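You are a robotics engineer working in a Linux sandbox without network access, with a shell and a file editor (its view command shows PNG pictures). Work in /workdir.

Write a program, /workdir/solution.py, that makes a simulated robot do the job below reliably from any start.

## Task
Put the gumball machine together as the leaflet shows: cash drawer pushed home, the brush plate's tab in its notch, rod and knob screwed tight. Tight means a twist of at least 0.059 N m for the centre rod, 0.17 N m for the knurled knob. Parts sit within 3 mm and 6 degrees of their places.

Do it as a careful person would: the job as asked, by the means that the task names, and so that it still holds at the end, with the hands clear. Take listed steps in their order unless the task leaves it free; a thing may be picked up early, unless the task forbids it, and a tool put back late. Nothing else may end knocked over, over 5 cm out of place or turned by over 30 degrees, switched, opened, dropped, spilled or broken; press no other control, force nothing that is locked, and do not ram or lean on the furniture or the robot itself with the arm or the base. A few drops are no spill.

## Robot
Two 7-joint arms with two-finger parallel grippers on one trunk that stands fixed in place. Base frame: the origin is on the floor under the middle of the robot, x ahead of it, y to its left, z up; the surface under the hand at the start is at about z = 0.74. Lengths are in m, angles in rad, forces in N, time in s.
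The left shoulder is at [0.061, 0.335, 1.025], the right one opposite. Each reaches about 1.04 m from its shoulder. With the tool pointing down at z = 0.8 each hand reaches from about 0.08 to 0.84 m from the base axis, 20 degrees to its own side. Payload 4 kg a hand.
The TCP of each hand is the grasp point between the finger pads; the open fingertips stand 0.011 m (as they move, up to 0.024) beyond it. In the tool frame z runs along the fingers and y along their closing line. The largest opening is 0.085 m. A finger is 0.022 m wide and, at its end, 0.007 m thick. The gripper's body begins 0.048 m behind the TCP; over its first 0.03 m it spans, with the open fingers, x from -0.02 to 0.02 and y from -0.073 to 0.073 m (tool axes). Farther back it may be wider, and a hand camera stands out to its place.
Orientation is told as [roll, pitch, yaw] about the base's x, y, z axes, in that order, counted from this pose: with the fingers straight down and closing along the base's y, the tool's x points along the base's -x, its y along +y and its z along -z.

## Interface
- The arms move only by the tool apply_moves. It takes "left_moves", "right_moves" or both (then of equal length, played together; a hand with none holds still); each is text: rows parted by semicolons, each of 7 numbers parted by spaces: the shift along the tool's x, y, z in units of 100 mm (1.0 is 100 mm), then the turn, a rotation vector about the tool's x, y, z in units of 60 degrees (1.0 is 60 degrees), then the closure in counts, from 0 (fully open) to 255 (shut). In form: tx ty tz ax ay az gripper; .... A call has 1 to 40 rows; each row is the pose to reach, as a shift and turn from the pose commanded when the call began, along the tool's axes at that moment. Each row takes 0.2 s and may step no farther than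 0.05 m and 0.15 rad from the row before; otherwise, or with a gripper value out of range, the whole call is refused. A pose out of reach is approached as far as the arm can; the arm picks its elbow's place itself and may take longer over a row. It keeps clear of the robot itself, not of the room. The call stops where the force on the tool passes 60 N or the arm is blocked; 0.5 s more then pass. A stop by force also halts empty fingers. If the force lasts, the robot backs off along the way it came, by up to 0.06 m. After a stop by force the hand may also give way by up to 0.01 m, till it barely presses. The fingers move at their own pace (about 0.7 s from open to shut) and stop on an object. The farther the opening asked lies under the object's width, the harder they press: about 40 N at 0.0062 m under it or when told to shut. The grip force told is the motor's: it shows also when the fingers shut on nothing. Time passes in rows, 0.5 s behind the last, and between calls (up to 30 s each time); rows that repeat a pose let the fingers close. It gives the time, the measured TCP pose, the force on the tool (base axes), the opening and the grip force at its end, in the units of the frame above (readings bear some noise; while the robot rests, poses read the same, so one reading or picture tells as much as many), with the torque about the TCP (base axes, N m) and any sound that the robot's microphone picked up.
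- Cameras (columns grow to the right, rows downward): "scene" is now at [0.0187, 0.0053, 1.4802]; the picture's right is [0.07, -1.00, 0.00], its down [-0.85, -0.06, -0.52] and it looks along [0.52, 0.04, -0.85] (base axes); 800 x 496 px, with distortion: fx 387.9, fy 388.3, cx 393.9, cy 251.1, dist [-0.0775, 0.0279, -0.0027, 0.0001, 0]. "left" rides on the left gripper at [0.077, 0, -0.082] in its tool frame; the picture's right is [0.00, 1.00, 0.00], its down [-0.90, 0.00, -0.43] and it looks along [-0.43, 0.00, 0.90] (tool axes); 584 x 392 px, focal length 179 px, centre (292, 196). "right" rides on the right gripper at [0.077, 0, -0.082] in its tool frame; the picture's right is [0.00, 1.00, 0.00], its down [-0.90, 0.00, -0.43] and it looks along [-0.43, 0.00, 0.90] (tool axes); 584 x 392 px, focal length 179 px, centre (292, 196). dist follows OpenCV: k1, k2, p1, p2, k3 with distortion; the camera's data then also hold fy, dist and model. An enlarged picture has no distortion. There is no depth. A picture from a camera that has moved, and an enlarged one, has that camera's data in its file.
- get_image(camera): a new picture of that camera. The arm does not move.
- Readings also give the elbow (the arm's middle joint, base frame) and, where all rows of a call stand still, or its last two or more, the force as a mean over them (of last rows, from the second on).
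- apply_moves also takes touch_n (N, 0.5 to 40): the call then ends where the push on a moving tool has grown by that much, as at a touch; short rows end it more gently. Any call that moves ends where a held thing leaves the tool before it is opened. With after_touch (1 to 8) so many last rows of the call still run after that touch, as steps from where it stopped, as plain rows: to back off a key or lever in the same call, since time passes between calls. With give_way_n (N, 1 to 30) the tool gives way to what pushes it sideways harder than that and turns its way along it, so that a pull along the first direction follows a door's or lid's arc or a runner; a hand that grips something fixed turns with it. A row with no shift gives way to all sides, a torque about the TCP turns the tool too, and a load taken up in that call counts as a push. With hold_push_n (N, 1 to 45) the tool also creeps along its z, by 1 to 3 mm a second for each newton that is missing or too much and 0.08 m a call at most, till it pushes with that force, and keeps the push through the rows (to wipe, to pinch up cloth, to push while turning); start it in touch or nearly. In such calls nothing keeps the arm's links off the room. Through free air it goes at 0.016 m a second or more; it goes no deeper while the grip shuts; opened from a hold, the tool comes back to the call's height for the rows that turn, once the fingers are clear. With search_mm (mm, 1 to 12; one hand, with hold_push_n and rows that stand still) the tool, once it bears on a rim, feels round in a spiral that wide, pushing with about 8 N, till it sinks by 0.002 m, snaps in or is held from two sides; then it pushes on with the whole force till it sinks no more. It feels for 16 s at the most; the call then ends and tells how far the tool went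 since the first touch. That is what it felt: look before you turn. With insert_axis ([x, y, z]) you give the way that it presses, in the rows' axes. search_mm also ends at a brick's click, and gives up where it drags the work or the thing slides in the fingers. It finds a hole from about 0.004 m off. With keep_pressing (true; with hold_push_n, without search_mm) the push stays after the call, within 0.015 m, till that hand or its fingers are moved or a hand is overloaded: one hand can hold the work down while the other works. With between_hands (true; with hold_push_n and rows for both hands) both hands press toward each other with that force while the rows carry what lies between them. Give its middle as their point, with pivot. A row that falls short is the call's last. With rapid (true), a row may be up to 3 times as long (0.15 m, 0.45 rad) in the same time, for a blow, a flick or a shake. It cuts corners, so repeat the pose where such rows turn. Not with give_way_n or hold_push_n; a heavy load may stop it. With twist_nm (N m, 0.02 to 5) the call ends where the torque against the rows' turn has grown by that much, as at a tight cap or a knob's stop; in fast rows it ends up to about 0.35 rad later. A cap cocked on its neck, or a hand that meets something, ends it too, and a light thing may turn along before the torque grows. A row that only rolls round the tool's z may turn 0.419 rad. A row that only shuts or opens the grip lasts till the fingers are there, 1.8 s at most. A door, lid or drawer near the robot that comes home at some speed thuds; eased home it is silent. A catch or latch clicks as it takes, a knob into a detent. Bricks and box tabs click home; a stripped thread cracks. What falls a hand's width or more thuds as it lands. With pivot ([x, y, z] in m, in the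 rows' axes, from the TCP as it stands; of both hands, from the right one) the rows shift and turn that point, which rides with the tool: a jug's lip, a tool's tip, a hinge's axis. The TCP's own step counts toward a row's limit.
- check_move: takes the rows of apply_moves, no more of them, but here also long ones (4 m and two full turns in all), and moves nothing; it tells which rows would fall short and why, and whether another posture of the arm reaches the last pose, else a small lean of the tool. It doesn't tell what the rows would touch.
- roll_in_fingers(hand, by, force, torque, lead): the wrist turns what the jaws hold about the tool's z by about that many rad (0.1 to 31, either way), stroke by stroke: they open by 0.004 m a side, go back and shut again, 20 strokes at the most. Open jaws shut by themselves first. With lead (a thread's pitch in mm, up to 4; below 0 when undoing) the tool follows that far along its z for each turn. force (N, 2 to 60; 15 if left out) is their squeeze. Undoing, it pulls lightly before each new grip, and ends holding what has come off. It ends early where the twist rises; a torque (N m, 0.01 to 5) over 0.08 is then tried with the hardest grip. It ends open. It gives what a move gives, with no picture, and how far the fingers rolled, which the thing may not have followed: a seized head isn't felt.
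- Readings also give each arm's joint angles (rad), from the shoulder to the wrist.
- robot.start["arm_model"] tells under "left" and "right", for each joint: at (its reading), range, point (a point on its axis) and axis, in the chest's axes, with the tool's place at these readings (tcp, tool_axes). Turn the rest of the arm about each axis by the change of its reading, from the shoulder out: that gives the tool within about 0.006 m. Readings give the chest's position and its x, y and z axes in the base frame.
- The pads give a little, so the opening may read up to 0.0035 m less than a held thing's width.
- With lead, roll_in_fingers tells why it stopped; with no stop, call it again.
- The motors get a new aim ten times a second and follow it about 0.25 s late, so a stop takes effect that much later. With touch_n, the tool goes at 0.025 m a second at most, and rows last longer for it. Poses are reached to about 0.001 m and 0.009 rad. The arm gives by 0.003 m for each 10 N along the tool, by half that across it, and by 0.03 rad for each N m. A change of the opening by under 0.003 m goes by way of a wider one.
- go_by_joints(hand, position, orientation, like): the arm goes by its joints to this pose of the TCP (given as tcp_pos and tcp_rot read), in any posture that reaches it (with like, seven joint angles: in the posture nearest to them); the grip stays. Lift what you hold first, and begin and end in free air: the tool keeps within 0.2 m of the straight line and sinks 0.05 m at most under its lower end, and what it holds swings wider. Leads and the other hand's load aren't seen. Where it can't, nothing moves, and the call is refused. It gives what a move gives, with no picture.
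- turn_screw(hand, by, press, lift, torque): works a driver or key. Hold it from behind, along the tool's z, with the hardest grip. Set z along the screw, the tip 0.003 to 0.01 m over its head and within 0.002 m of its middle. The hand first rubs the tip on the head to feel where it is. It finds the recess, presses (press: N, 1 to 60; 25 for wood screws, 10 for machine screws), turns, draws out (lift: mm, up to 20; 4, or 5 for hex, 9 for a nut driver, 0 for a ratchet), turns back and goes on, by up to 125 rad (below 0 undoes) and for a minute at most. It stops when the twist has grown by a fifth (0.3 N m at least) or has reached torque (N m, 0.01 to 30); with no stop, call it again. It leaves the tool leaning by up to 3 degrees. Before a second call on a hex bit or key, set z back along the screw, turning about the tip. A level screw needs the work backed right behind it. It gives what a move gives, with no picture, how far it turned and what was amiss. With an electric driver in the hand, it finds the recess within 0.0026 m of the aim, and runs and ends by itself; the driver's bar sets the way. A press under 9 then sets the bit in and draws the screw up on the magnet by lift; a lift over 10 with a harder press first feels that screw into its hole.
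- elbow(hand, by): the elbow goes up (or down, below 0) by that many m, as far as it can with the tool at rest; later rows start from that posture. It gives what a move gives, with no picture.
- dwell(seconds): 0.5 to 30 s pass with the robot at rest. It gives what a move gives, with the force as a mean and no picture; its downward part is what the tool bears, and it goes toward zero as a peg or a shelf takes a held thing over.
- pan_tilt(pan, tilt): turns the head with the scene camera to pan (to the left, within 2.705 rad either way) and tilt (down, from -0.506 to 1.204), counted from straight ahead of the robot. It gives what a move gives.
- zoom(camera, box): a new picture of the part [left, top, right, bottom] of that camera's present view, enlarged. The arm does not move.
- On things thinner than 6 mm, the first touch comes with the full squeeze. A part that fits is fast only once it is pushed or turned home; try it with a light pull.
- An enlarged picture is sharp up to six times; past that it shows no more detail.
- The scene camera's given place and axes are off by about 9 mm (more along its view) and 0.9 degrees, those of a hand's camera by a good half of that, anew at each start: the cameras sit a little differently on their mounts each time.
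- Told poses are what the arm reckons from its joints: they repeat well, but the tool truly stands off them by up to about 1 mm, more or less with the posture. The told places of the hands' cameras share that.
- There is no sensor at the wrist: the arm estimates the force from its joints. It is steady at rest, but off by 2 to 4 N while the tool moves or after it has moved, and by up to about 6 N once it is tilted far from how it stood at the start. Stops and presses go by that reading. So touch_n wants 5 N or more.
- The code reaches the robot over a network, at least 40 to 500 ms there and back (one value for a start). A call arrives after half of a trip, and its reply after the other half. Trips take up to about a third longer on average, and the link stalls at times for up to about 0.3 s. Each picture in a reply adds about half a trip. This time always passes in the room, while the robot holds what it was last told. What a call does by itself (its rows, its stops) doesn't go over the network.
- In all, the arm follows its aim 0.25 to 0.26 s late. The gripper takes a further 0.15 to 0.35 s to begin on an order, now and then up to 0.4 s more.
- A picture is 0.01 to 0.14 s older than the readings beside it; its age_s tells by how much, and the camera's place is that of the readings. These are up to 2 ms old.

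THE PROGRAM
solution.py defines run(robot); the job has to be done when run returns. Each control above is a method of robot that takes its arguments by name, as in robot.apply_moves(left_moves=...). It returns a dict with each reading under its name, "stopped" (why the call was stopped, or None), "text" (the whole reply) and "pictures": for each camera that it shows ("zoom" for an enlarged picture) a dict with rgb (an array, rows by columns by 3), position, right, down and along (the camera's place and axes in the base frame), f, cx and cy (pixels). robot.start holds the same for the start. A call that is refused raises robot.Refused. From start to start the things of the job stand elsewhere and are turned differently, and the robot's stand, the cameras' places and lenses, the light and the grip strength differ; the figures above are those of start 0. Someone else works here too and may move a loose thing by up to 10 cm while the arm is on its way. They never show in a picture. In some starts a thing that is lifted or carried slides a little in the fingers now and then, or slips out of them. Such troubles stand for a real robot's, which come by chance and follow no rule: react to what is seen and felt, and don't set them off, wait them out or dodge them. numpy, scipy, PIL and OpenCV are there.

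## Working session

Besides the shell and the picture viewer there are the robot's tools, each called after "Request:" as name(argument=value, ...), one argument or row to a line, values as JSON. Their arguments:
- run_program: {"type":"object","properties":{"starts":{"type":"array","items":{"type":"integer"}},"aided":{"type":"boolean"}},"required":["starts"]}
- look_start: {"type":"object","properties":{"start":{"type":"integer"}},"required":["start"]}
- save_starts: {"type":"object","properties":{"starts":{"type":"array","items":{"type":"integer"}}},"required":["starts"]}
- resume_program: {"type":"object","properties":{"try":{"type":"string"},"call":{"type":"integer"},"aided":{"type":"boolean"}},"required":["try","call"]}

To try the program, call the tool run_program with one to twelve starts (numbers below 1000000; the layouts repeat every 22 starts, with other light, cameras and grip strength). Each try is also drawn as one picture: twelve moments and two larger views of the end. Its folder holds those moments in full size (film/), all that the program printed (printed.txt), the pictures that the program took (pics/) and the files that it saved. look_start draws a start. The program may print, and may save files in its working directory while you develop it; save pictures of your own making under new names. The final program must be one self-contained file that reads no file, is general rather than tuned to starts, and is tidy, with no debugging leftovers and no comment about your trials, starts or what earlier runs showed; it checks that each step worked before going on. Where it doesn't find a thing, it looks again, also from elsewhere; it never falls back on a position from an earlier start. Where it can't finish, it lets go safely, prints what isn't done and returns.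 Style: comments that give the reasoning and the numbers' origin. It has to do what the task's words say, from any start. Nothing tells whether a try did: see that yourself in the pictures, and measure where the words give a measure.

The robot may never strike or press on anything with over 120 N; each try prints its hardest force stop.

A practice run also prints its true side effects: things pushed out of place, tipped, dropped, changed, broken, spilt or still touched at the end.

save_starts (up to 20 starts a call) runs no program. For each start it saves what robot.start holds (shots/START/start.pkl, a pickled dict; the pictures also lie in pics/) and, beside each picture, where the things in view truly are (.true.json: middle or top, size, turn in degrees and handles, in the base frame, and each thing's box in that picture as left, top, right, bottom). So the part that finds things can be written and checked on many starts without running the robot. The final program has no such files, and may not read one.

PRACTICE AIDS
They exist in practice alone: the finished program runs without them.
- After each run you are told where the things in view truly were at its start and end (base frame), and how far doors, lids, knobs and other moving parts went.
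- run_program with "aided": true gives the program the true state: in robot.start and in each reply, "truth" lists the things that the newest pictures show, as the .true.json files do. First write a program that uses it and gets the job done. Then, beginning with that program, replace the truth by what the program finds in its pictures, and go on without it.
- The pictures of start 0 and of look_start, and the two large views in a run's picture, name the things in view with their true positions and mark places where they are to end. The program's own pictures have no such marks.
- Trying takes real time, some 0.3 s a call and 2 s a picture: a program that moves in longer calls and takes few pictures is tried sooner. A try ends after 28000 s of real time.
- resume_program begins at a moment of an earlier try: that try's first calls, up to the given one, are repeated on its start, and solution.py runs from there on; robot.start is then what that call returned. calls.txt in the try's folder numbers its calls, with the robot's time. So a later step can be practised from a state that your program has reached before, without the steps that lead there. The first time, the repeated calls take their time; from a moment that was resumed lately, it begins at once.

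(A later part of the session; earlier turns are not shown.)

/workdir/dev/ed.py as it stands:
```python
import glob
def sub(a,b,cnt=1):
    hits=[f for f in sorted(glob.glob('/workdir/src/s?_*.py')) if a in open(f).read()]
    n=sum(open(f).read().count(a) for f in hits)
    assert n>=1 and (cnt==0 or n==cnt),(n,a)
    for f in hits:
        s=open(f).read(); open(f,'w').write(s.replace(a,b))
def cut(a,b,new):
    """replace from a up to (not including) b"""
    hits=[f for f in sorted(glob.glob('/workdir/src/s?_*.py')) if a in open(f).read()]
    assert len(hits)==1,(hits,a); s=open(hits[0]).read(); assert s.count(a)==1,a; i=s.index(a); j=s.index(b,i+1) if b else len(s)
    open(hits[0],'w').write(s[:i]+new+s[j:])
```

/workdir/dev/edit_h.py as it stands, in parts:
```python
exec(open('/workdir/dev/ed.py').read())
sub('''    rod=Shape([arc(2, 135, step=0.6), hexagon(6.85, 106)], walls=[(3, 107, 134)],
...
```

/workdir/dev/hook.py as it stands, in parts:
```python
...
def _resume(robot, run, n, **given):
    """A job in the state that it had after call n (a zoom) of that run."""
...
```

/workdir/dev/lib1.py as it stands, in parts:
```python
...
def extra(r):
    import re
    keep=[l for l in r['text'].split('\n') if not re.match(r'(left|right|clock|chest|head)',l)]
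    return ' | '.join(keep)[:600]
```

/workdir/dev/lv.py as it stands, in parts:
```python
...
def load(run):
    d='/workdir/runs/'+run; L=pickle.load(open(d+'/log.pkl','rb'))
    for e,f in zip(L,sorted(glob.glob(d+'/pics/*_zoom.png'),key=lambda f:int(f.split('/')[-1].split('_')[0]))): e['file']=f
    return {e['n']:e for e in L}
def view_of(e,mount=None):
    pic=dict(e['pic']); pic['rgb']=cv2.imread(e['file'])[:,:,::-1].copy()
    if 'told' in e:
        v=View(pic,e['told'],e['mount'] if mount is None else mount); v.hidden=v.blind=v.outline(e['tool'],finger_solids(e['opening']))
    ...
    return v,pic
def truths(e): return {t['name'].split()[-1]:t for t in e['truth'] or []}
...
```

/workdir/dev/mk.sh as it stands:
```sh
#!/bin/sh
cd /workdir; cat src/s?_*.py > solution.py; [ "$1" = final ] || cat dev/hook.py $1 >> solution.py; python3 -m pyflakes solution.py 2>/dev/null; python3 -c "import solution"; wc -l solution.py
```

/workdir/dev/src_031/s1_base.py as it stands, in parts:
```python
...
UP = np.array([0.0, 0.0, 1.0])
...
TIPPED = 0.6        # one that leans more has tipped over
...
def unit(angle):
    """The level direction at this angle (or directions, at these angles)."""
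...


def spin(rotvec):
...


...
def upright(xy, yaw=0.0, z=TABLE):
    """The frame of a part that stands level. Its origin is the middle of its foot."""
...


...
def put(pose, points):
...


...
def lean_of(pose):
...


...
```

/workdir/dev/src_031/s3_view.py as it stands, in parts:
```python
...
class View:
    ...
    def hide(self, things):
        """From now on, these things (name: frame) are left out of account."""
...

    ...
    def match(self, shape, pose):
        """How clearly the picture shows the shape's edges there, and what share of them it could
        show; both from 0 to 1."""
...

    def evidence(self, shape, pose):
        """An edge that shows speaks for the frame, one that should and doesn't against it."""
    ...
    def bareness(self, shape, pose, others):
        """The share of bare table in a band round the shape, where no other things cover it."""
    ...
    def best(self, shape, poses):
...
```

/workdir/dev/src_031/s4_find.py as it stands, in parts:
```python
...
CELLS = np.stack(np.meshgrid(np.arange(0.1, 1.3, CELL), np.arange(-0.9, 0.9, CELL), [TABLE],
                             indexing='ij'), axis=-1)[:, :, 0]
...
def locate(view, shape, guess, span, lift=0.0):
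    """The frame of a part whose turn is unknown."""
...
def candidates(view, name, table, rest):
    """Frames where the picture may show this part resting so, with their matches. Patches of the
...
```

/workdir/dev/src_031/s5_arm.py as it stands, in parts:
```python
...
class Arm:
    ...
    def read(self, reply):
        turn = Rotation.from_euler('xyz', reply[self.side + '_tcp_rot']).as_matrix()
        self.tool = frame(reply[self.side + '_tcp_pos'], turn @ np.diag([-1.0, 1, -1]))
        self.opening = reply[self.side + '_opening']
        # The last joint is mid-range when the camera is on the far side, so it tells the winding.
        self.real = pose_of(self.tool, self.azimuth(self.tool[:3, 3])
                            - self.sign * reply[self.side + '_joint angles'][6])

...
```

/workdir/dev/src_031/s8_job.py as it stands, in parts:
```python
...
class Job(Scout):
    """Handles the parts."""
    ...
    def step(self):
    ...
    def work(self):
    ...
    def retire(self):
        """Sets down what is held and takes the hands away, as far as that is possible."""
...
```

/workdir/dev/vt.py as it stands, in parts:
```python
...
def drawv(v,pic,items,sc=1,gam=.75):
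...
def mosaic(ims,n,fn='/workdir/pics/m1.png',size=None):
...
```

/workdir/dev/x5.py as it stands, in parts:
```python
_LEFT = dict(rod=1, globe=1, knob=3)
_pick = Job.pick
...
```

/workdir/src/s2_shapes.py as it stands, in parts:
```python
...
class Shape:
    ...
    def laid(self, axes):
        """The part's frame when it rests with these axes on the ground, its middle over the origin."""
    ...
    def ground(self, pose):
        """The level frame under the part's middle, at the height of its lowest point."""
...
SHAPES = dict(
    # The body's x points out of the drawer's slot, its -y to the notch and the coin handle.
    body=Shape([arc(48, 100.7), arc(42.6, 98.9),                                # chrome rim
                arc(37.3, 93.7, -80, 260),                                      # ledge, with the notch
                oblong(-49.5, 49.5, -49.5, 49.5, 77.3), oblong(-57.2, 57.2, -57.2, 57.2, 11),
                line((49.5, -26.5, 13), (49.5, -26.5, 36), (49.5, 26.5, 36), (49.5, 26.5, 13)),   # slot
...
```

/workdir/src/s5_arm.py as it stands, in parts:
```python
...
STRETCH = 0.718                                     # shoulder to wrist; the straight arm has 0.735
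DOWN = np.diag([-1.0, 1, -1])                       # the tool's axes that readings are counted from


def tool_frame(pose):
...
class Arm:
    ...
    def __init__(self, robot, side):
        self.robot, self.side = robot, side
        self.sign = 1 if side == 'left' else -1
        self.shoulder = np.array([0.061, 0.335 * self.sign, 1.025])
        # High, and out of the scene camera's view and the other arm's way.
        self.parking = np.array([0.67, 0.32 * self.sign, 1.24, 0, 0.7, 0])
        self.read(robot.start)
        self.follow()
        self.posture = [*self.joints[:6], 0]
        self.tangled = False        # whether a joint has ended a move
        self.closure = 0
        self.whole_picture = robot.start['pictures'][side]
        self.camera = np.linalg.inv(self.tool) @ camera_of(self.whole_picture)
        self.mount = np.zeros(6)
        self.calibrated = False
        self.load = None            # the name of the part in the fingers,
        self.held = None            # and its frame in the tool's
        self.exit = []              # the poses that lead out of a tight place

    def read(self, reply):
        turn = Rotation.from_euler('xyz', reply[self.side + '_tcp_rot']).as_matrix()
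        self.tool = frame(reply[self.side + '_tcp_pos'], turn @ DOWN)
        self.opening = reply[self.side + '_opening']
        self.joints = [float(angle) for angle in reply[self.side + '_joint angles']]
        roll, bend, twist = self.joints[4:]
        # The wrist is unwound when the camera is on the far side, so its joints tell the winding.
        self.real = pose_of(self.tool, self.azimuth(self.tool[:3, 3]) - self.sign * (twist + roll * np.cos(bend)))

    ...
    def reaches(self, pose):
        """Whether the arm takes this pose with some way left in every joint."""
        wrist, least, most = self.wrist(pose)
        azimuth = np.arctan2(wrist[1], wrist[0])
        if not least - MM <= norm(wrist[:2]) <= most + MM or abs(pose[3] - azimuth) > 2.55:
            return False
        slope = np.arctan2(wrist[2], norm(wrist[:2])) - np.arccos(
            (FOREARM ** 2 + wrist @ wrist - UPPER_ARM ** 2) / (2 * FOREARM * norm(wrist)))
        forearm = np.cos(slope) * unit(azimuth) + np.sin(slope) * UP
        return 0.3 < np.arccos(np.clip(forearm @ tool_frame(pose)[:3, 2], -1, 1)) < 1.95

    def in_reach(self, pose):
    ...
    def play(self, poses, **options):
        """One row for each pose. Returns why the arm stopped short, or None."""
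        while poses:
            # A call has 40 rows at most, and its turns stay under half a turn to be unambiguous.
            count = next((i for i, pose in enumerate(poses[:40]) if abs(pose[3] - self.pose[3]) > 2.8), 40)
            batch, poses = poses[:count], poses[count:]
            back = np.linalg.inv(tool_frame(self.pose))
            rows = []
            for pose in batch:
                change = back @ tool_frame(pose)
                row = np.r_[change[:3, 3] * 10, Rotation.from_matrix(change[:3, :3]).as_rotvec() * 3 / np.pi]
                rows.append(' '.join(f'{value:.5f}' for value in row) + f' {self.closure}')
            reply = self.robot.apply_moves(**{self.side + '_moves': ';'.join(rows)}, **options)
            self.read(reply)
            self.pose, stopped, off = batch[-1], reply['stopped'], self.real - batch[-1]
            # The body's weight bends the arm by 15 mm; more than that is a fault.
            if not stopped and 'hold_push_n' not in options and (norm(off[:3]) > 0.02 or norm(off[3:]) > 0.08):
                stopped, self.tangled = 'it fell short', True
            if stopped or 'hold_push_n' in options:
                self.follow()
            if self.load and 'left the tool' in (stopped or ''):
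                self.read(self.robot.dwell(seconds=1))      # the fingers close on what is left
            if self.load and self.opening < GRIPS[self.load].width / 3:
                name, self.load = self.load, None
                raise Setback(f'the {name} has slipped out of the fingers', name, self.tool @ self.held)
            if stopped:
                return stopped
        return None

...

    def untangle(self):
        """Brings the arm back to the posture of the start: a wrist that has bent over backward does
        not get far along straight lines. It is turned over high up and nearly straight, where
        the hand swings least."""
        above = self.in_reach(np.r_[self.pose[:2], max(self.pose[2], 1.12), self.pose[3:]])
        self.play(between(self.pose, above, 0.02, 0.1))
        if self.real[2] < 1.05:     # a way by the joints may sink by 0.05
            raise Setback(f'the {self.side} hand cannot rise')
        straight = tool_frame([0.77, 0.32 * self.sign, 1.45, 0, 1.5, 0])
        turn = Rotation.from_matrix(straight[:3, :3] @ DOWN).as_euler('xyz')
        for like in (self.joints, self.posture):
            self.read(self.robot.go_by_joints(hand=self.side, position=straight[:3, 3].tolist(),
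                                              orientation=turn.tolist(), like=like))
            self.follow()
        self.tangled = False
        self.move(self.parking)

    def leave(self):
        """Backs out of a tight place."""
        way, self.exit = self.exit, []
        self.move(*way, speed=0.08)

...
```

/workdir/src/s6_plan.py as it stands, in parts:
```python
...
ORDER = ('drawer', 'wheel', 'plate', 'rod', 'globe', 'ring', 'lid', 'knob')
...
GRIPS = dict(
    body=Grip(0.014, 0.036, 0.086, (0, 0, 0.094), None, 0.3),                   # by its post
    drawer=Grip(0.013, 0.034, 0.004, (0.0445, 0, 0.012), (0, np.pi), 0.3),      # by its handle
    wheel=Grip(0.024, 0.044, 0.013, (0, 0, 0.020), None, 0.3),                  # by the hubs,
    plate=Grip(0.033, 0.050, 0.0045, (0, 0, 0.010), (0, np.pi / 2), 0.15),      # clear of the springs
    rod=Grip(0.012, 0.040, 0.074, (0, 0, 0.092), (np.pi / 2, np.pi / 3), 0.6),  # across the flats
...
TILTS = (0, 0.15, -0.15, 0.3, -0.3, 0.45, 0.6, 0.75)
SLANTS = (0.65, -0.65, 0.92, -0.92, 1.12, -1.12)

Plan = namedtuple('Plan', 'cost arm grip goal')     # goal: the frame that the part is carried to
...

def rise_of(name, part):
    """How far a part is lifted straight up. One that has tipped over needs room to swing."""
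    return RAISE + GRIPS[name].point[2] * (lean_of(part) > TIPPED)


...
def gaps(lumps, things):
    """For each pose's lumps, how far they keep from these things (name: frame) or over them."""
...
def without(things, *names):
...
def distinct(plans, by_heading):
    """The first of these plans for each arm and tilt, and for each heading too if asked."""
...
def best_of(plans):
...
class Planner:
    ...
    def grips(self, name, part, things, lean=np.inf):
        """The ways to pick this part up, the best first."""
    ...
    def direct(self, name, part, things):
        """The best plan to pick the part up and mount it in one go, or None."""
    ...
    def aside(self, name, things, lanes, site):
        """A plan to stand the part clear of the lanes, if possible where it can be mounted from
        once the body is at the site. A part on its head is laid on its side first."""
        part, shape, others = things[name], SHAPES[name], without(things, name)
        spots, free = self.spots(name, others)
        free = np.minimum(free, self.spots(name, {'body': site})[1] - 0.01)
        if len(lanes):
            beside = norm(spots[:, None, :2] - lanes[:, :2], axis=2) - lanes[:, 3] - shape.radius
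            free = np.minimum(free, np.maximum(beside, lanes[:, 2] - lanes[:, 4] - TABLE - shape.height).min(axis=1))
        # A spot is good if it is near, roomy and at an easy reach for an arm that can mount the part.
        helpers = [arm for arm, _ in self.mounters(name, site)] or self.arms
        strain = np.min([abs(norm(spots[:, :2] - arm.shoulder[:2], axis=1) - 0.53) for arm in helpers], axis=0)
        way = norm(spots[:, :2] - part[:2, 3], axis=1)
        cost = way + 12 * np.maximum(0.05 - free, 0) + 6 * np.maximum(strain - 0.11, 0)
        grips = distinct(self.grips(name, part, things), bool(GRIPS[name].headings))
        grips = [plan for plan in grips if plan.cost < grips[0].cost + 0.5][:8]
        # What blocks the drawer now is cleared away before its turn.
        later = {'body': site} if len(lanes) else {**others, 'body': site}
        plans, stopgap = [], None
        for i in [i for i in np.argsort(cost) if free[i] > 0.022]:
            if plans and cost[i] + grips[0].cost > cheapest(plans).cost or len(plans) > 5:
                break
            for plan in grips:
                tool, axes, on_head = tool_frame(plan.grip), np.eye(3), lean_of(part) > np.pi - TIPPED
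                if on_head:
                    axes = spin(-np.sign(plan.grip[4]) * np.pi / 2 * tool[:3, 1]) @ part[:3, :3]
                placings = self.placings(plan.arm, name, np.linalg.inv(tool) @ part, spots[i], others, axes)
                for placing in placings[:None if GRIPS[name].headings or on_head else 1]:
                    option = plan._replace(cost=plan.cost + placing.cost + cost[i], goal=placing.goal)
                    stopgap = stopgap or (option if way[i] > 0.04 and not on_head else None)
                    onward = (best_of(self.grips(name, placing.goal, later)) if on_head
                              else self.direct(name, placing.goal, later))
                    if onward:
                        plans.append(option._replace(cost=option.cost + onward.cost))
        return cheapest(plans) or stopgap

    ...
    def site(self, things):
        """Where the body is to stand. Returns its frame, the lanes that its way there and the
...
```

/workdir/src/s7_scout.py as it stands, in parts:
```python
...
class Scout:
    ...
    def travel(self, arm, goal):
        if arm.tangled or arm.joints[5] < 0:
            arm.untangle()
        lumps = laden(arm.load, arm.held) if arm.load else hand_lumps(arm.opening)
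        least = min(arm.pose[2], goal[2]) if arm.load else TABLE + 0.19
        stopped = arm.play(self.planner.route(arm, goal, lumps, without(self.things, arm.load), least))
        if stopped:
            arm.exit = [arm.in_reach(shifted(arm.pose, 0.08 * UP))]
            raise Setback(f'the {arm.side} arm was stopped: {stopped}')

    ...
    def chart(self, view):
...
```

```bash
cd /workdir; python3 - <<'E'
exec(open('/workdir/dev/ed.py').read())
cut('''    def untangle(self):''','''    def leave(self):''','')
sub('''        if arm.tangled or arm.joints[5] < 0:
            arm.untangle()
''','')
sub('''        self.posture = [*self.joints[:6], 0]
        self.tangled = False        # whether a joint has ended a move
''','')
sub("stopped, self.tangled = 'it fell short', True","stopped = 'it fell short'")
sub('''        self.joints = [float(angle) for angle in reply[self.side + '_joint angles']]
        roll, bend, twist = self.joints[4:]
''','''        roll, bend, twist = reply[self.side + '_joint angles'][4:]
''')
sub("turn @ DOWN","turn @ np.diag([-1.0, 1, -1])")
sub('''DOWN = np.diag([-1.0, 1, -1])                       # the tool's axes that readings are counted from
''','')
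sub('''        forearm = np.cos(slope) * unit(azimuth) + np.sin(slope) * UP
        return 0.3 < np.arccos(np.clip(forearm @ tool_frame(pose)[:3, 2], -1, 1)) < 1.95
''','''        ahead, _, up = tool_frame(pose)[:3, 2] @ spin(azimuth * UP) @ spin([0, -slope, 0])
        # The hand has to hang under the forearm's line: on its way across, the wrist would flip over.
        return up < -BMIN and 0.3 < np.arccos(np.clip(ahead, -1, 1)) < 1.95
''')
E
sh dev/mk.sh final; cat dev/t4.py; cat > dev/t9.py <<'E'
exec(open('/workdir/dev/lv.py').read())
import pickle
class R: start=pickle.load(open('/workdir/shots/0/start.pkl','rb'))
job=Job(R)
run='031_start31'; L=load(run); S=pickle.load(open('/workdir/runs/'+run+'/states.pkl','rb'))
a,b=pickle.loads(S[201]); vars(job).update(a)
e=[e for n,e in L.items() if e['cam']=='scene' and n<201][-1]
BMIN=.1
v,pic=view_of(e,job.scene_mount); job.chart(v); P=job.planner
print({k:v[:2,3]*1000 for k,v in job.things.items()})
spots=CELLS[::20,::30][P.table.top[::20,::30]>.07]; print(len(spots),spots.min(0),spots.max(0))
for name,lean in (('rod',np.pi/2),('globe',1.59),('globe',2.16),('knob',np.pi/2),('knob',np.pi)):
  for BMIN in (-2,0,.1,.2):
    ok=[]
    for s in spots:
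        for yaw in np.arange(8)*np.pi/4:
            T=upright(s,yaw)@SHAPES[name].laid(spin([0,lean,0]))
            ok.append(bool(P.grips(name,T,{})))
    ok=np.reshape(ok,(-1,8)); print(name,lean,BMIN,ok.mean(),[ '%.2f:%.2f'%(x,ok[abs(spots[:,0]-x)<.01].mean()) for x in np.unique(spots[:,0].round(3))])
E
python3 dev/t9.py
```

```text
2137 solution.py
exec(open('/workdir/dev/vt.py').read())
maps=pickle.load(open('/workdir/dev/maps.pkl','rb'))
class FR: pass
for i in map(int,sys.argv[1:]):
    tb,parts,TR=maps[i]
    r=FR(); r.start=pickle.load(open(f'/workdir/shots/{i}/start.pkl','rb'))
    arms=[Arm(r,'left'),Arm(r,'right')]
    for a in arms: a.pose=a.parking
    P=Planner(arms,tb)
    things={n:TR.get(n,parts.get(n)) for n in SHAPES}
    things['block']=parts['block'].copy(); things['block'][:2,3]=TR['rod'][:2,3]
    t0=time.time()
    try:
        site,lanes,blockers=P.site(things)
    except GiveUp as e:
        print(i,e); continue
    print(i,'body',things['body'][:2,3],'yaw %.0f'%np.degrees(yaw_of(things['body'])),'shift',(site-things['body'])[:2,3],blockers,'%.1fs'%(time.time()-t0))
    def show(tag,n,p,t0):
        print('   ',tag,n,'NONE' if not p else '%s cost %.2f grip %s goal %s'%(p.arm.side,p.cost,p.grip[:5].round(2),p.goal[:2,3].round(2)),'%.1fs'%(time.time()-t0))
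    for n in blockers:
        t0=time.time(); p=P.aside(n,things,lanes,site); show('aside',n,p,t0)
        if p: things[n]=p.goal
    if apart(site,things['body'])>0.001:
        g=P.grips('body',things['body'],things); print('    body grips',len(g),g[0].arm.side if g else None)
    things['body']=site
    for n in ORDER:
        t0=time.time(); p=P.direct(n,things[n],things)
        if not p:
            p=P.aside(n,things,np.zeros((0,5)),site); show('aside',n,p,t0)
            if not p: continue
            things[n]=p.goal; t0=time.time(); p=P.direct(n,things[n],things)
        if not p or p.cost>0.6 or time.time()-t0>1: show('direct',n,p,t0)
        if p:
            things[n]=seat_of(n,site)
{'body': array([523.201,  85.452]), 'rod': array([ 602.954, -266.566]), 'block': array([588.703, -55.989]), 'lid': array([ 703.757, -266.963]), 'wheel': array([523.055,  85.974]), 'drawer': array([513.766,  62.527]), 'ring': array([710.883, -27.53 ]), 'plate': array([523.874,  85.52 ]), 'globe': array([692.916, 158.911]), 'knob': array([ 752.48 , -135.323])}
28 [ 0.5  -0.3   0.74] [0.74 0.42 0.74]
rod 1.5707963267948966 -2 0.6383928571428571 ['0.50:0.82', '0.58:0.71', '0.66:0.54', '0.74:0.48']
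rod 1.5707963267948966 0 0.6116071428571429 ['0.50:0.80', '0.58:0.68', '0.66:0.54', '0.74:0.43']
rod 1.5707963267948966 0.1 0.6116071428571429 ['0.50:0.80', '0.58:0.68', '0.66:0.54', '0.74:0.43']
rod 1.5707963267948966 0.2 0.6071428571428571 ['0.50:0.80', '0.58:0.66', '0.66:0.54', '0.74:0.43']
globe 1.59 -2 0.5714285714285714 ['0.50:0.73', '0.58:0.59', '0.66:0.48', '0.74:0.48']
globe 1.59 0 0.5580357142857143 ['0.50:0.73', '0.58:0.59', '0.66:0.48', '0.74:0.43']
globe 1.59 0.1 0.5491071428571429 ['0.50:0.73', '0.58:0.55', '0.66:0.48', '0.74:0.43']
globe 1.59 0.2 0.5491071428571429 ['0.50:0.73', '0.58:0.55', '0.66:0.48', '0.74:0.43']
globe 2.16 -2 0.39732142857142855 ['0.50:0.39', '0.58:0.39', '0.66:0.41', '0.74:0.39']
globe 2.16 0 0.2767857142857143 ['0.50:0.27', '0.58:0.34', '0.66:0.27', '0.74:0.23']
globe 2.16 0.1 0.20535714285714285 ['0.50:0.20', '0.58:0.23', '0.66:0.23', '0.74:0.16']
globe 2.16 0.2 0.17857142857142858 ['0.50:0.20', '0.58:0.20', '0.66:0.16', '0.74:0.16']
knob 1.5707963267948966 -2 0.6696428571428571 ['0.50:0.84', '0.58:0.80', '0.66:0.52', '0.74:0.52']
knob 1.5707963267948966 0 0.6383928571428571 ['0.50:0.82', '0.58:0.77', '0.66:0.50', '0.74:0.46']
knob 1.5707963267948966 0.1 0.6383928571428571 ['0.50:0.82', '0.58:0.77', '0.66:0.50', '0.74:0.46']
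knob 1.5707963267948966 0.2 0.6339285714285714 ['0.50:0.82', '0.58:0.75', '0.66:0.50', '0.74:0.46']
knob 3.141592653589793 -2 1.0 ['0.50:1.00', '0.58:1.00', '0.66:1.00', '0.74:1.00']
knob 3.141592653589793 0 1.0 ['0.50:1.00', '0.58:1.00', '0.66:1.00', '0.74:1.00']
knob 3.141592653589793 0.1 1.0 ['0.50:1.00', '0.58:1.00', '0.66:1.00', '0.74:1.00']
knob 3.141592653589793 0.2 1.0 ['0.50:1.00', '0.58:1.00', '0.66:1.00', '0.74:1.00']
```

```bash
cd /workdir; python3 - <<'E'
exec(open('/workdir/dev/ed.py').read())
sub("up < -BMIN and","up < -0.1 and")
sub('''SLANTS = (0.65, -0.65, 0.92, -0.92, 1.12, -1.12)
''','''SLANTS = (0.65, -0.65, 0.92, -0.92, 1.12, -1.12, 1.57, -1.57)
STEEP = 1.2         # tilted less against a part's axis, the hand clears the table when that stands
''')
sub('''def rise_of(name, part):''','''def righted(part, grip):
    """The axes with which a part, gripped so, is set down again. One on its head is laid on its
    side first. One that lies so that it can only be gripped squarely stays on its side."""
    tool = tool_frame(grip)
    if lean_of(part) > np.pi - TIPPED:
        return spin(-np.sign(grip[4]) * np.pi / 2 * tool[:3, 1]) @ part[:3, :3]
    return np.eye(3) if tool[:3, 2] @ part[:3, 2] < -np.cos(STEEP) else part[:3, :3]


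def rise_of(name, part):''')
sub('''        once the body is at the site. A part on its head is laid on its side first."""''','''        once the body is at the site. A part that has tipped over may need more than one such step."""''')
sub('''        grips = distinct(self.grips(name, part, things), bool(GRIPS[name].headings))
''','''        grips = self.grips(name, part, things, STEEP) or self.grips(name, part, things)
        grips = distinct(grips, bool(GRIPS[name].headings))
''')
cut('''                tool, axes, on_head = tool_frame(plan.grip)''','''                    if onward:''','''                held, axes = np.linalg.inv(tool_frame(plan.grip)) @ part, righted(part, plan.grip)
                stands = lean_of(axes) < TIPPED
                placings = self.placings(plan.arm, name, held, spots[i], others, axes)
                for placing in placings[:1 if stands and not GRIPS[name].headings else None]:
                    option = plan._replace(cost=plan.cost + placing.cost + cost[i], goal=placing.goal)
                    stopgap = stopgap or (option if way[i] > 0.04 and stands else None)
                    onward = (self.direct(name, placing.goal, later) if stands
                              else best_of(self.grips(name, placing.goal, later, STEEP)))
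''')
E
sh dev/mk.sh final; cat > dev/t9.py <<'E'
exec(open('/workdir/dev/lv.py').read())
import pickle
class R: start=pickle.load(open('/workdir/shots/0/start.pkl','rb'))
job=Job(R)
run='031_start31'; L=load(run); S=pickle.load(open('/workdir/runs/'+run+'/states.pkl','rb'))
a,b=pickle.loads(S[201]); vars(job).update(a)
e=[e for n,e in L.items() if e['cam']=='scene' and n<201][-1]
v,pic=view_of(e,job.scene_mount); job.chart(v); P=job.planner
for arm in job.arms: arm.pose=arm.parking
spots=CELLS[::20,::40][P.table.top[::20,::40]>.07]
name,lean=sys.argv[1],float(sys.argv[2])
things={k:v for k,v in job.things.items() if k in ('body','block',*ORDER[ORDER.index(name):])}
out=[]; tt=[]
for s in spots:
    row=''
    for yaw in np.arange(8)*np.pi/4:
        T=upright(s,yaw)@SHAPES[name].laid(spin([0,lean,0]))
        if gaps(np.array([[*s,SHAPES[name].height/2+.01,0]]),without(things,name))<0: continue
        th=dict(things); n=0
        while lean_of(T)>TIPPED and n<4:
            th[name]=T; t0=time.time(); p=P.aside(name,th,np.zeros((0,5)),th['body']); tt.append(time.time()-t0)
            if not p: n=9; break
            T=p.goal; n+=1
        row+=str(n); out.append(n)
    print(s[:2].round(2),row,end=' | ')
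print(); print(name,lean,np.bincount(out),'time',np.mean(tt),np.max(tt))
E
for a in "rod 1.5708" "globe 1.59" "globe 2.16" "knob 1.5708" "knob 3.1416"; do (python3 dev/t9.py $a > /tmp/t9_$(echo $a | tr ' ' _).txt 2>&1 &) ; done; nproc; sleep 200; cat /tmp/t9_*.txt
```

```text
2147 solution.py
2
[ 0.5  -0.26] 11111222 | [ 0.5 -0.1] 21111111 | [0.5  0.06] 99999119 | [0.5  0.22] 11121929 | [0.5  0.38] 12222111 | [ 0.58 -0.26] 22111222 | [ 0.58 -0.1 ] 22111111 | [0.58 0.06] 29999912 | [0.58 0.22] 21111222 | [0.58 0.38] 22222111 | [ 0.66 -0.26] 92111222 | [ 0.66 -0.1 ] 99111112 | [0.66 0.06] 99192919 | [0.66 0.22] 22111112 | [0.66 0.38] 92222112 | [ 0.74 -0.26] 99911229 | [ 0.74 -0.1 ] 99111119 | [0.74 0.06] 99111119 | [0.74 0.22] 99111199 | [0.74 0.38] 99922199 | 
globe 1.59 [ 0 73 46  0  0  0  0  0  0 41] time 0.8858919328856236 3.7580220699310303
[ 0.5  -0.26] 92211999 | [ 0.5 -0.1] 99912222 | [0.5  0.06] 99999199 | [0.5  0.22] 92291999 | [0.5  0.38] 99999222 | [ 0.58 -0.26] 99211999 | [ 0.58 -0.1 ] 99999222 | [0.58 0.06] 99999999 | [0.58 0.22] 92299999 | [0.58 0.38] 99999229 | [ 0.66 -0.26] 99121999 | [ 0.66 -0.1 ] 99999929 | [0.66 0.06] 99199999 | [0.66 0.22] 99292999 | [0.66 0.38] 99999219 | [ 0.74 -0.26] 99999999 | [ 0.74 -0.1 ] 99999299 | [0.74 0.06] 99122999 | [0.74 0.22] 99221299 | [0.74 0.38] 99999229 | 
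globe 2.16 [  0  13  32   0   0   0   0   0   0 115] time 0.7362541568775972 6.919349431991577
[ 0.5  -0.26] 11111221 | [ 0.5 -0.1] 11911111 | [0.5  0.06] 99991119 | [0.5  0.22] 11121222 | [0.5  0.38] 12299911 | [ 0.58 -0.26] 11111191 | [ 0.58 -0.1 ] 99999999 | [0.58 0.06] 99999999 | [0.58 0.22] 11121221 | [0.58 0.38] 12222111 | [ 0.66 -0.26] 22111122 | [ 0.66 -0.1 ] 22191912 | [0.66 0.06] 22222212 | [0.66 0.22] 22111912 | [0.66 0.38] 22222112 | [ 0.74 -0.26] 92219122 | [ 0.74 -0.1 ] 99111919 | [0.74 0.06] 99199119 | [0.74 0.22] 92111122 | [0.74 0.38] 92229112 | 
knob 1.5708 [ 0 68 49  0  0  0  0  0  0 43] time 0.7224863261546729 12.721738576889038
[ 0.5  -0.26] 22222222 | [ 0.5 -0.1] 22222222 | [0.5  0.06] 99999999 | [0.5  0.22] 22222222 | [0.5  0.38] 22222222 | [ 0.58 -0.26] 22222222 | [ 0.58 -0.1 ] 99999999 | [0.58 0.06] 99999999 | [0.58 0.22] 22222222 | [0.58 0.38] 22222222 | [ 0.66 -0.26] 22222222 | [ 0.66 -0.1 ] 22222222 | [0.66 0.06] 22222222 | [0.66 0.22] 22222222 | [0.66 0.38] 22222222 | [ 0.74 -0.26] 22222222 | [ 0.74 -0.1 ] 22222222 | [0.74 0.06] 22222222 | [0.74 0.22] 22222222 | [0.74 0.38] 22222222 | 
knob 3.1416 [  0   0 136   0   0   0   0   0   0  24] time 0.5975533917143538 3.719883918762207
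[ 0.5  -0.26] 11111221 | [ 0.5 -0.1] 11111111 | [0.5  0.06] 99999999 | [0.5  0.22] 91121222 | [0.5  0.38] 12222111 | [ 0.58 -0.26] 21111221 | [ 0.58 -0.1 ] 99999119 | [0.58 0.06] 29999991 | [0.58 0.22] 99191299 | [0.58 0.38] 22222111 | [ 0.66 -0.26] 99911999 | [ 0.66 -0.1 ] 22111112 | [0.66 0.06] 99999219 | [0.66 0.22] 99119999 | [0.66 0.38] 22222112 | [ 0.74 -0.26] 99999999 | [ 0.74 -0.1 ] 99911999 | [0.74 0.06] 99999119 | [0.74 0.22] 99199999 | [0.74 0.38] 92229112 | 
rod 1.5708 [ 0 53 34  0  0  0  0  0  0 73] time 0.6344295838444504 2.8797190189361572
```

```bash
cd /workdir; ls runs | wc -l; ls runs | tr '\n' ' '; grep -l -i "slipped out\|left the tool" runs/*/printed.txt | while read f; do echo "== $f"; grep -i -m4 "slipped out\|left the tool" $f | cut -c1-200; done; grep -h "held: grip" runs/02[2-9]*/printed.txt runs/03[01]*/printed.txt | wc -l
```

```text
74
002_start0 003_start0 004_start4 005_start4 006_start9 007_start0 007_start1 007_start10 007_start11 007_start2 007_start3 007_start4 007_start5 007_start6 007_start7 007_start8 007_start9 008_start9 009_start9 010_start9 011_start9 012_start9 013_start9 014_start9 015_start9 016_start9 017_start9 018_start9 019_start9 020_start0 020_start1 020_start10 020_start7 021_start22 021_start23 021_start29 021_start32 022_start23 023_start0 023_start1 023_start10 023_start11 023_start2 023_start3 023_start32 023_start4 023_start5 023_start6 023_start7 023_start8 024_start22 024_start23 024_start29 024_start32 025_start24 025_start25 025_start26 025_start27 026_start27 027_start27 028_start27 029_start27 030_start28 030_start30 030_start31 030_start33 031_start28 031_start30 031_start31 031_start33 032_start31 033_start31 034_start31 035_start31 == runs/021_start32/printed.txt
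[211 451s]   ! apply_moves stopped in row 8 (left hand): the held thing left the tool; the commanded pose is now the measured one []
Trying again: the wheel has slipped out of the fingers.
[430 1033s]   ! apply_moves stopped in row 8 (right hand): the held thing left the tool; the commanded pose is now the measured one []
Trying again: the knob has slipped out of the fingers.
== runs/023_start0/printed.txt
[32 75s] OUT ring the ring has slipped out of the fingers z 36 landed [32. 81.  0.] tilt 0 [0.74, 0.753]
== runs/023_start1/printed.txt
knob ring lid rod [72 135s]   ! apply_moves stopped in row 11 (left hand): the held thing left the tool; the commanded pose is now the measured one []
[76 139s] OUT globe the globe has slipped out of the fingers z 14 landed [-4. -9.  0.] tilt 0 [0.74, 0.853]
== runs/023_start10/printed.txt
[18 34s] OUT knob the knob has slipped out of the fingers z 35 landed [40. 36.  0.] tilt 0 [0.74, 0.758]
== runs/023_start2/printed.txt
[31 57s] OUT ring the ring has slipped out of the fingers z 36 landed [ 76. -34.   0.] tilt 0 [0.74, 0.753]
== runs/023_start3/printed.txt
rod [55 113s]   ! apply_moves stopped in row 3 (left hand): the held thing left the tool; the commanded pose is now the measured one []
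[59 117s] OUT globe the globe has slipped out of the fingers z 35 landed [  9. -14.   0.] tilt 0 [0.74, 0.853]
globe wheel plate drawer knob [119 232s]   ! apply_moves stopped in row 8 (right hand): the held thing left the tool; the commanded pose is now the measured one []
[123 236s] OUT lid the lid has slipped out of the fingers z 162 landed [-17.  20.   0.] tilt 0 [0.74, 0.766]
== runs/023_start32/printed.txt
knob ring lid rod wheel plate drawer [110 202s]   ! apply_moves stopped in row 7 (left hand): the held thing left the tool; the commanded pose is now the measured one []
[114 207s] OUT knob the knob has slipped out of the fingers z 156 landed [ 42. 114.   0.] tilt 180 [0.74, 0.758]
== runs/023_start4/printed.txt
[18 34s] OUT knob the knob has slipped out of the fingers z 35 landed [-47. -41.   0.] tilt 0 [0.74, 0.758]
knob ring lid rod globe wheel plate drawer [124 234s]   ! apply_moves stopped in row 3 (right hand): the held thing left the tool; the commanded pose is now the measured one []
[124 234s] setback knob the right arm was stopped: stopped in row 3 (right hand): the held thing left the tool; the commanded pose is now the measured one
== runs/023_start6/printed.txt
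knob [29 74s]   ! apply_moves stopped in row 10 (right hand): the held thing left the tool; the commanded pose is now the measured one []
[33 78s] OUT ring the ring has slipped out of the fingers z 249 landed [-165.   40.    7.] tilt 14 [0.737, 0.77]
[109 235s] OUT drawer the drawer has slipped out of the fingers z 37 landed [ 6. 55.  0.] tilt 0 [0.74, 0.765]
drawer [117 259s]   ! apply_moves stopped in row 8 (right hand): the held thing left the tool; the commanded pose is now the measured one []
== runs/023_start7/printed.txt
knob [31 62s]   ! apply_moves stopped in row 10 (left hand): the held thing left the tool; the commanded pose is now the measured one []
[35 67s] OUT ring the ring has slipped out of the fingers z 62 landed [25. 25.  0.] tilt 0 [0.74, 0.753]
ring lid [58 114s]   ! apply_moves stopped in row 1 (left hand): the held thing left the tool; the commanded pose is now the measured one []
[58 114s] setback wheel the left arm was stopped: stopped in row 1 (left hand): the held thing left the tool; the commanded pose is now the measured one
== runs/023_start8/printed.txt
[18 33s] OUT knob the knob has slipped out of the fingers z 36 landed [ 50. -18.   0.] tilt 0 [0.74, 0.758]
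== runs/024_start32/printed.txt
[14 29s]   ! apply_moves stopped in row 1 (right hand): the held thing left the tool; the commanded pose is now the measured one []
[14 29s] setback knob the right arm was stopped: stopped in row 1 (right hand): the held thing left the tool; the commanded pose is now the measured one
[66 138s]   ! apply_moves stopped in row 1 (right hand): the held thing left the tool; the commanded pose is now the measured one []
[66 138s] setback drawer the right arm was stopped: stopped in row 1 (right hand): the held thing left the tool; the commanded pose is now the measured one
73
```

```bash
cd /workdir; for s in 28 30 33; do grep -n -A6 "FORCED MISHAP globe" runs/031_start$s/printed.txt | cut -c1-170; done; for s in 28 30 33; do python3 - <<E
import pickle
L=pickle.load(open('/workdir/runs/031_start$s/log.pkl','rb')); print([(e['n'],e['cam']) for e in L if 245<e['n']<300])
E
done
```

```text
97:[267 850s] FORCED MISHAP globe
98-Trying again: forced.
99-[267 850s] DOUBT globe dropped from [661.2 367.9 780.1]
100-[274 868s]   measure_fallen globe m 0.29/1.00 lean 0.0 err [ 9.6  3.4 23. ] tt91
101-[274 868s]   fallen globe None true [619. 288. 797.] 91
102-[274 868s]   inspected globe False 
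103-[274 868s]   inspected globe False 
94:[251 728s] FORCED MISHAP globe
95-Trying again: forced.
96-[251 728s] DOUBT globe dropped from [626.8 522.  780.3]
97-[258 745s]   measure_fallen globe m 0.32/1.00 lean 0.0 err [ 8.5  4.1 14. ] tt91
98-[258 745s]   fallen globe None true [577. 454. 796.] 91
99-[258 745s]   inspected globe False 
100-[258 745s]   inspected globe False 
108:[278 825s] FORCED MISHAP globe
109-Trying again: forced.
110-[278 825s] DOUBT globe dropped from [660.6 388.8 778.7]
111-[285 842s]   measure_fallen globe m 0.39/1.00 lean 123.8 err [ 42.1  25.  105.5] tt91
112-[285 842s]   fallen globe None true [592. 344. 796.] 91
113-[285 842s]   inspected globe False 
114-[285 842s]   inspected globe False 
[(253, 'left'), (255, 'scene'), (259, 'left'), (271, 'scene'), (274, 'left'), (277, 'left'), (280, 'left'), (283, 'left'), (286, 'left'), (289, 'left'), (292, 'left'), (295, 'left'), (298, 'left')]
[(255, 'scene'), (258, 'left'), (261, 'left'), (264, 'left'), (267, 'left'), (270, 'left'), (273, 'left'), (276, 'left'), (279, 'left'), (282, 'left'), (285, 'left'), (288, 'left'), (291, 'left'), (294, 'left'), (297, 'left')]
[(251, 'left'), (253, 'left'), (264, 'left'), (266, 'scene'), (270, 'left'), (282, 'scene'), (285, 'left'), (288, 'left'), (291, 'left'), (294, 'left'), (297, 'left')]
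```

```bash
cd /workdir; cat > dev/v18.py <<'E'
exec(open('/workdir/dev/lv.py').read())
class R: start=pickle.load(open('/workdir/shots/0/start.pkl','rb'))
ims=[]
for run,ns,n in (('031_start28',271,274),('031_start30',255,258),('031_start33',282,285)):
    job=Job(R); L=load(run); S=pickle.load(open('/workdir/runs/'+run+'/states.pkl','rb'))
    a,b=pickle.loads(S[ns]); vars(job).update(a)
    v,pic=view_of(L[ns],job.scene_mount); v.blind=v.blind|job.furnishings; job.chart(v); sh=SHAPES['globe']
    t=truths(L[n])['globe']; print(run,t['centre'],t['tilt'],t['yaw'])
    v.hide(without(job.things,'globe'))
    found=[(m,p) for rest in sh.rests for m,p in candidates(v,'globe',job.planner.table,rest)]
    found.sort(key=lambda e:-e[0])
    for m,p in found[:4]: print('   scene %.2f'%m,put(p,sh.middle)*1000,np.degrees(lean_of(p)))
    ims.append(drawv(v,pic,[(sh,found[0][1])]))
    v,pic=view_of(L[n]); g=sh.ground(found[0][1])
    ps=[locate(v,sh,g@rest,.03) for rest in sh.rests]
    for p in ps: print('   hand',np.round(v.match(sh,p),2),'%.0f'%v.evidence(sh,p),put(p,sh.middle)*1000,np.degrees(lean_of(p)),v.bareness(sh,p,without(job.things,'globe')))
    ims.append(drawv(v,pic,[(sh,v.best(sh,ps))]))
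mosaic(ims,2,size=(700,440))
E
python3 dev/v18.py
```

```text
031_start28 [0.619, 0.288, 0.797] 91 132.0
   scene 0.58 [618.042 287.271 797.526] 91.1002894258009
   scene 0.47 [627.161 296.854 793.096] 123.75888374825783
   scene 0.35 [631.732 296.311 796.5  ] 0.0
   scene 0.30 [ 749.188 -139.541  793.096] 123.75888374825783
   hand [0.28 1.  ] -8 [628.332 290.955 796.5  ] 0.0 0.7911404357372478
   hand [0.6 1. ] 55 [618.597 287.254 797.526] 91.1002894258009 1.0
   hand [0.25 1.  ] -14 [618.329 293.796 793.096] 123.75888374825783 0.8716546287115164
031_start30 [0.577, 0.454, 0.796] 91 130.0
   scene 0.61 [574.654 452.784 797.526] 91.1002894258009
   scene 0.54 [582.417 463.192 793.096] 123.75888374825783
   scene 0.40 [587.441 463.848 796.5  ] 0.0
   scene 0.10 [ 703.706 -290.521  797.526] 91.1002894258009
   hand [0.32 1.  ] 2 [585.501 458.146 796.5  ] 0.0 0.8004462521979612
   hand [0.58 1.  ] 50 [575.857 454.152 797.526] 91.1002894258009 1.0
   hand [0.3 1. ] -3 [584.064 466.627 793.096] 123.75888374825783 0.9454143654330196
031_start33 [0.592, 0.344, 0.796] 91 118.0
   scene 0.57 [590.408 343.19  797.526] 91.1002894258009
   scene 0.45 [599.457 354.204 793.096] 123.75888374825783
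   scene 0.37 [604.161 351.189 796.5  ] 0.0
   scene 0.25 [ 394.966 -120.236  793.096] 123.75888374825783
   hand [0.25 1.  ] -16 [598.566 349.132 796.5  ] 0.0 0.8150106064188606
   hand [0.54 1.  ] 44 [590.386 343.801 797.526] 91.1002894258009 1.0
   hand [0.39 1.  ] 16 [592.49  343.696 793.096] 123.75888374825783 0.990903983323052
```

View /workdir/pics/m1.png

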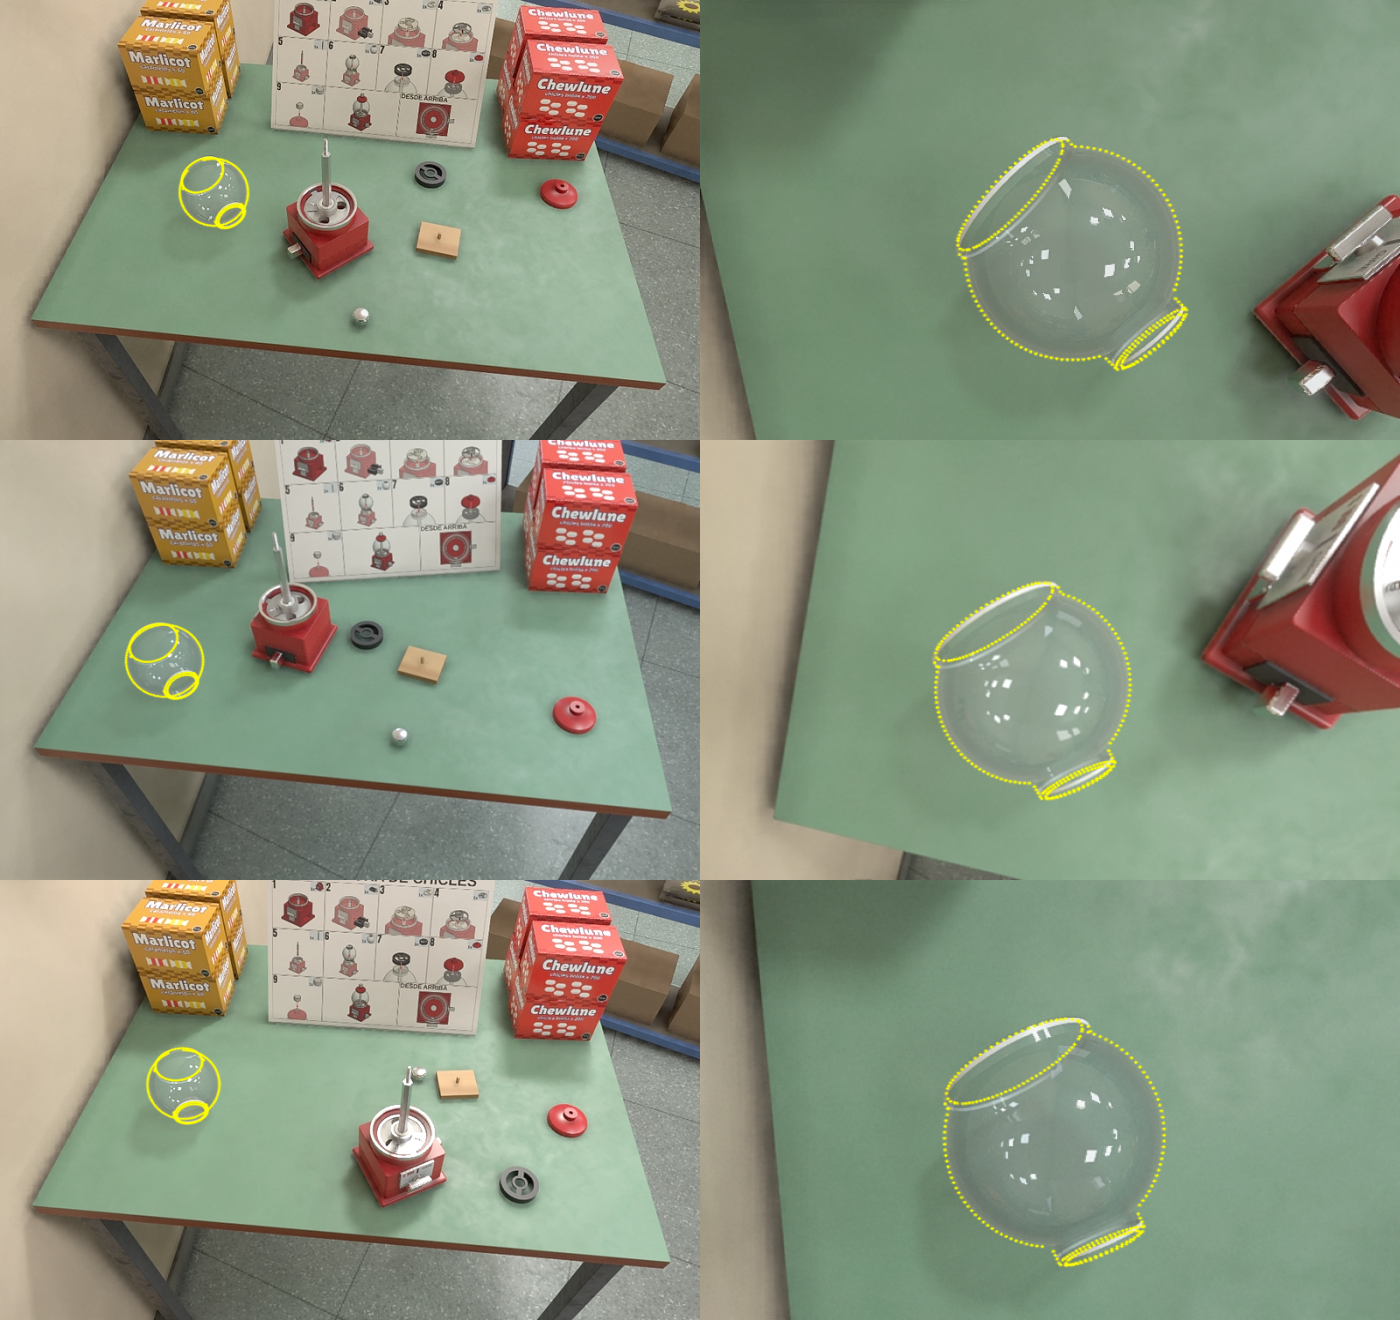

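```bash
cd /workdir; cat > dev/mkres.sh <<'E'
#!/bin/sh
# dev/mkres.sh RUN CALL [extra.py] : resume job.work() from that call
cd /workdir; cat > dev/_res.py <<F
@_dev
def run(robot):
    job=_resume(robot,'$1',$2)
    try: job.work(); print('put together')
    except GiveUp as e: print('Giving up',e); job.retire()
F
sh dev/mk.sh "$3 dev/_res.py"
E
sed -i 's/\[ "$1" = final \]/[ "$1" = final ]/' dev/mk.sh; sed 's/rod=1, globe=1, knob=3/knob=3/' dev/x5.py > dev/x5k.py; sh dev/mkres.sh 031_start28 271 dev/x5k.py
```

```text
2301 solution.py
```

Request:
resume_program(
  try="031_start28",
  call=271,
  aided=true,
)

```text
start 28: the program ran to its end; ended at 1009 s after 39 calls; force stops 0; side effects: gm globe is still touched; picture: runs/036_start28/film.png
truly, at the start (base frame, m): gumball machine body middle [0.587, 0.094, 0.797], turned 130.0 degrees; cash drawer middle [0.495, -0.078, 0.752], turned -94.0 degrees; dispensing wheel middle [0.43, 0.186, 0.753], turned -152.0 degrees; brush plate middle [0.478, 0.374, 0.747], turned 45.0 degrees; machine globe middle [0.615, 0.326, 0.796], turned 77.0 degrees; top ring middle [0.758, -0.088, 0.746], turned 52.0 degrees; machine lid middle [0.736, -0.326, 0.753], turned -155.0 degrees; centre rod middle [0.603, -0.101, 0.819], turned -98.0 degrees; knurled knob middle [0.44, 0.021, 0.749], turned -173.0 degrees; peg block middle [0.603, -0.101, 0.753], turned -98.0 degrees
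truly, at the end (base frame, m): gumball machine body middle [0.571, 0.093, 0.797], turned 141.0 degrees; cash drawer middle [0.548, 0.103, 0.764], turned 141.0 degrees; dispensing wheel middle [0.568, 0.087, 0.831], turned -141.0 degrees; brush plate middle [0.57, 0.089, 0.836], turned 141.0 degrees; machine globe middle [0.646, 0.317, 0.904], turned 171.0 degrees; top ring middle [0.758, -0.088, 0.746], turned 52.0 degrees; machine lid middle [0.736, -0.326, 0.753], turned -155.0 degrees; centre rod middle [0.568, 0.088, 0.912], turned 139.0 degrees; knurled knob middle [0.44, 0.021, 0.749], turned -173.0 degrees; toffee carton middle [0.88, 0.425, 0.89], turned -93.0 degrees; toffee carton middle [0.88, 0.425, 0.79], turned -89.0 degrees; peg block middle [0.602, -0.101, 0.753], turned -99.0 degrees; leaflet middle [0.948, 0.029, 0.873], turned -92.0 degrees; toffee carton middle [1.0, 0.425, 0.89], turned -93.0 degrees; toffee carton middle [1.0, 0.425, 0.79], turned -89.0 degrees
[275 875s]   measure_fallen globe m 0.63/1.00 lean 91.1 err [42.9 36.  81.6] tt91
[275 875s]   fallen globe mid [618.9 287.4 797.5] lean 91.1 true [619. 288. 797.] 91
[275 875s] ASIDE globe
[275 875s] GRASP globe right h 0.71 t 0.47 cost 2.21
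[280 892s]   grasp globe m 0.69/1.00 lean 91.1 err [42.  36.3 81.6] tt91
[283 900s]   opening 51.6
Trying again: the right arm was stopped: it fell short.
Trying again: the right arm was stopped: it fell short.
[286 912s] PUT BACK globe
[287 919s]   MOVED body [-16.  -1.   0.] yaw 11.0 tilt 0
[287 919s]   MOVED drawer [-19.  -5.   0.] yaw 11.0 tilt 0
[287 919s]   MOVED wheel [-14.  -3.   0.] yaw 14.0 tilt 0
[287 919s]   MOVED plate [-15.  -3.   0.] yaw 11.0 tilt 0
[287 919s]   MOVED rod [-14.  -2.   0.] yaw 11.0 tilt 0
Trying again: the right arm was stopped: it fell short.
[289 928s] PUT BACK globe
Trying again: the right arm was stopped: it fell short.
Trying again: the right arm was stopped: it fell short.
[291 935s] PUT BACK globe
Trying again: the right arm was stopped: it fell short.
[293 943s] PUT BACK globe
Trying again: the right arm was stopped: it fell short.
Trying again: the right arm was stopped: it fell short.
[295 952s] PUT BACK globe
Trying again: the right arm was stopped: it fell short.
[297 960s] PUT BACK globe
Trying again: the right arm was stopped: it fell short.
Trying again: the right arm was stopped: it fell short.
[299 968s] PUT BACK globe
Trying again: the right arm was stopped: it fell short.
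[301 977s] PUT BACK globe
Trying again: the right arm was stopped: it fell short.
Trying again: the right arm was stopped: it fell short.
[303 986s] PUT BACK globe
Trying again: the right arm was stopped: it fell short.
Giving up too many steps have failed
[305 994s] PUT BACK globe
[307 1002s] PUT BACK globe
The hands could not be cleared.
[308 1009s] END real 838s cpu 13s
```

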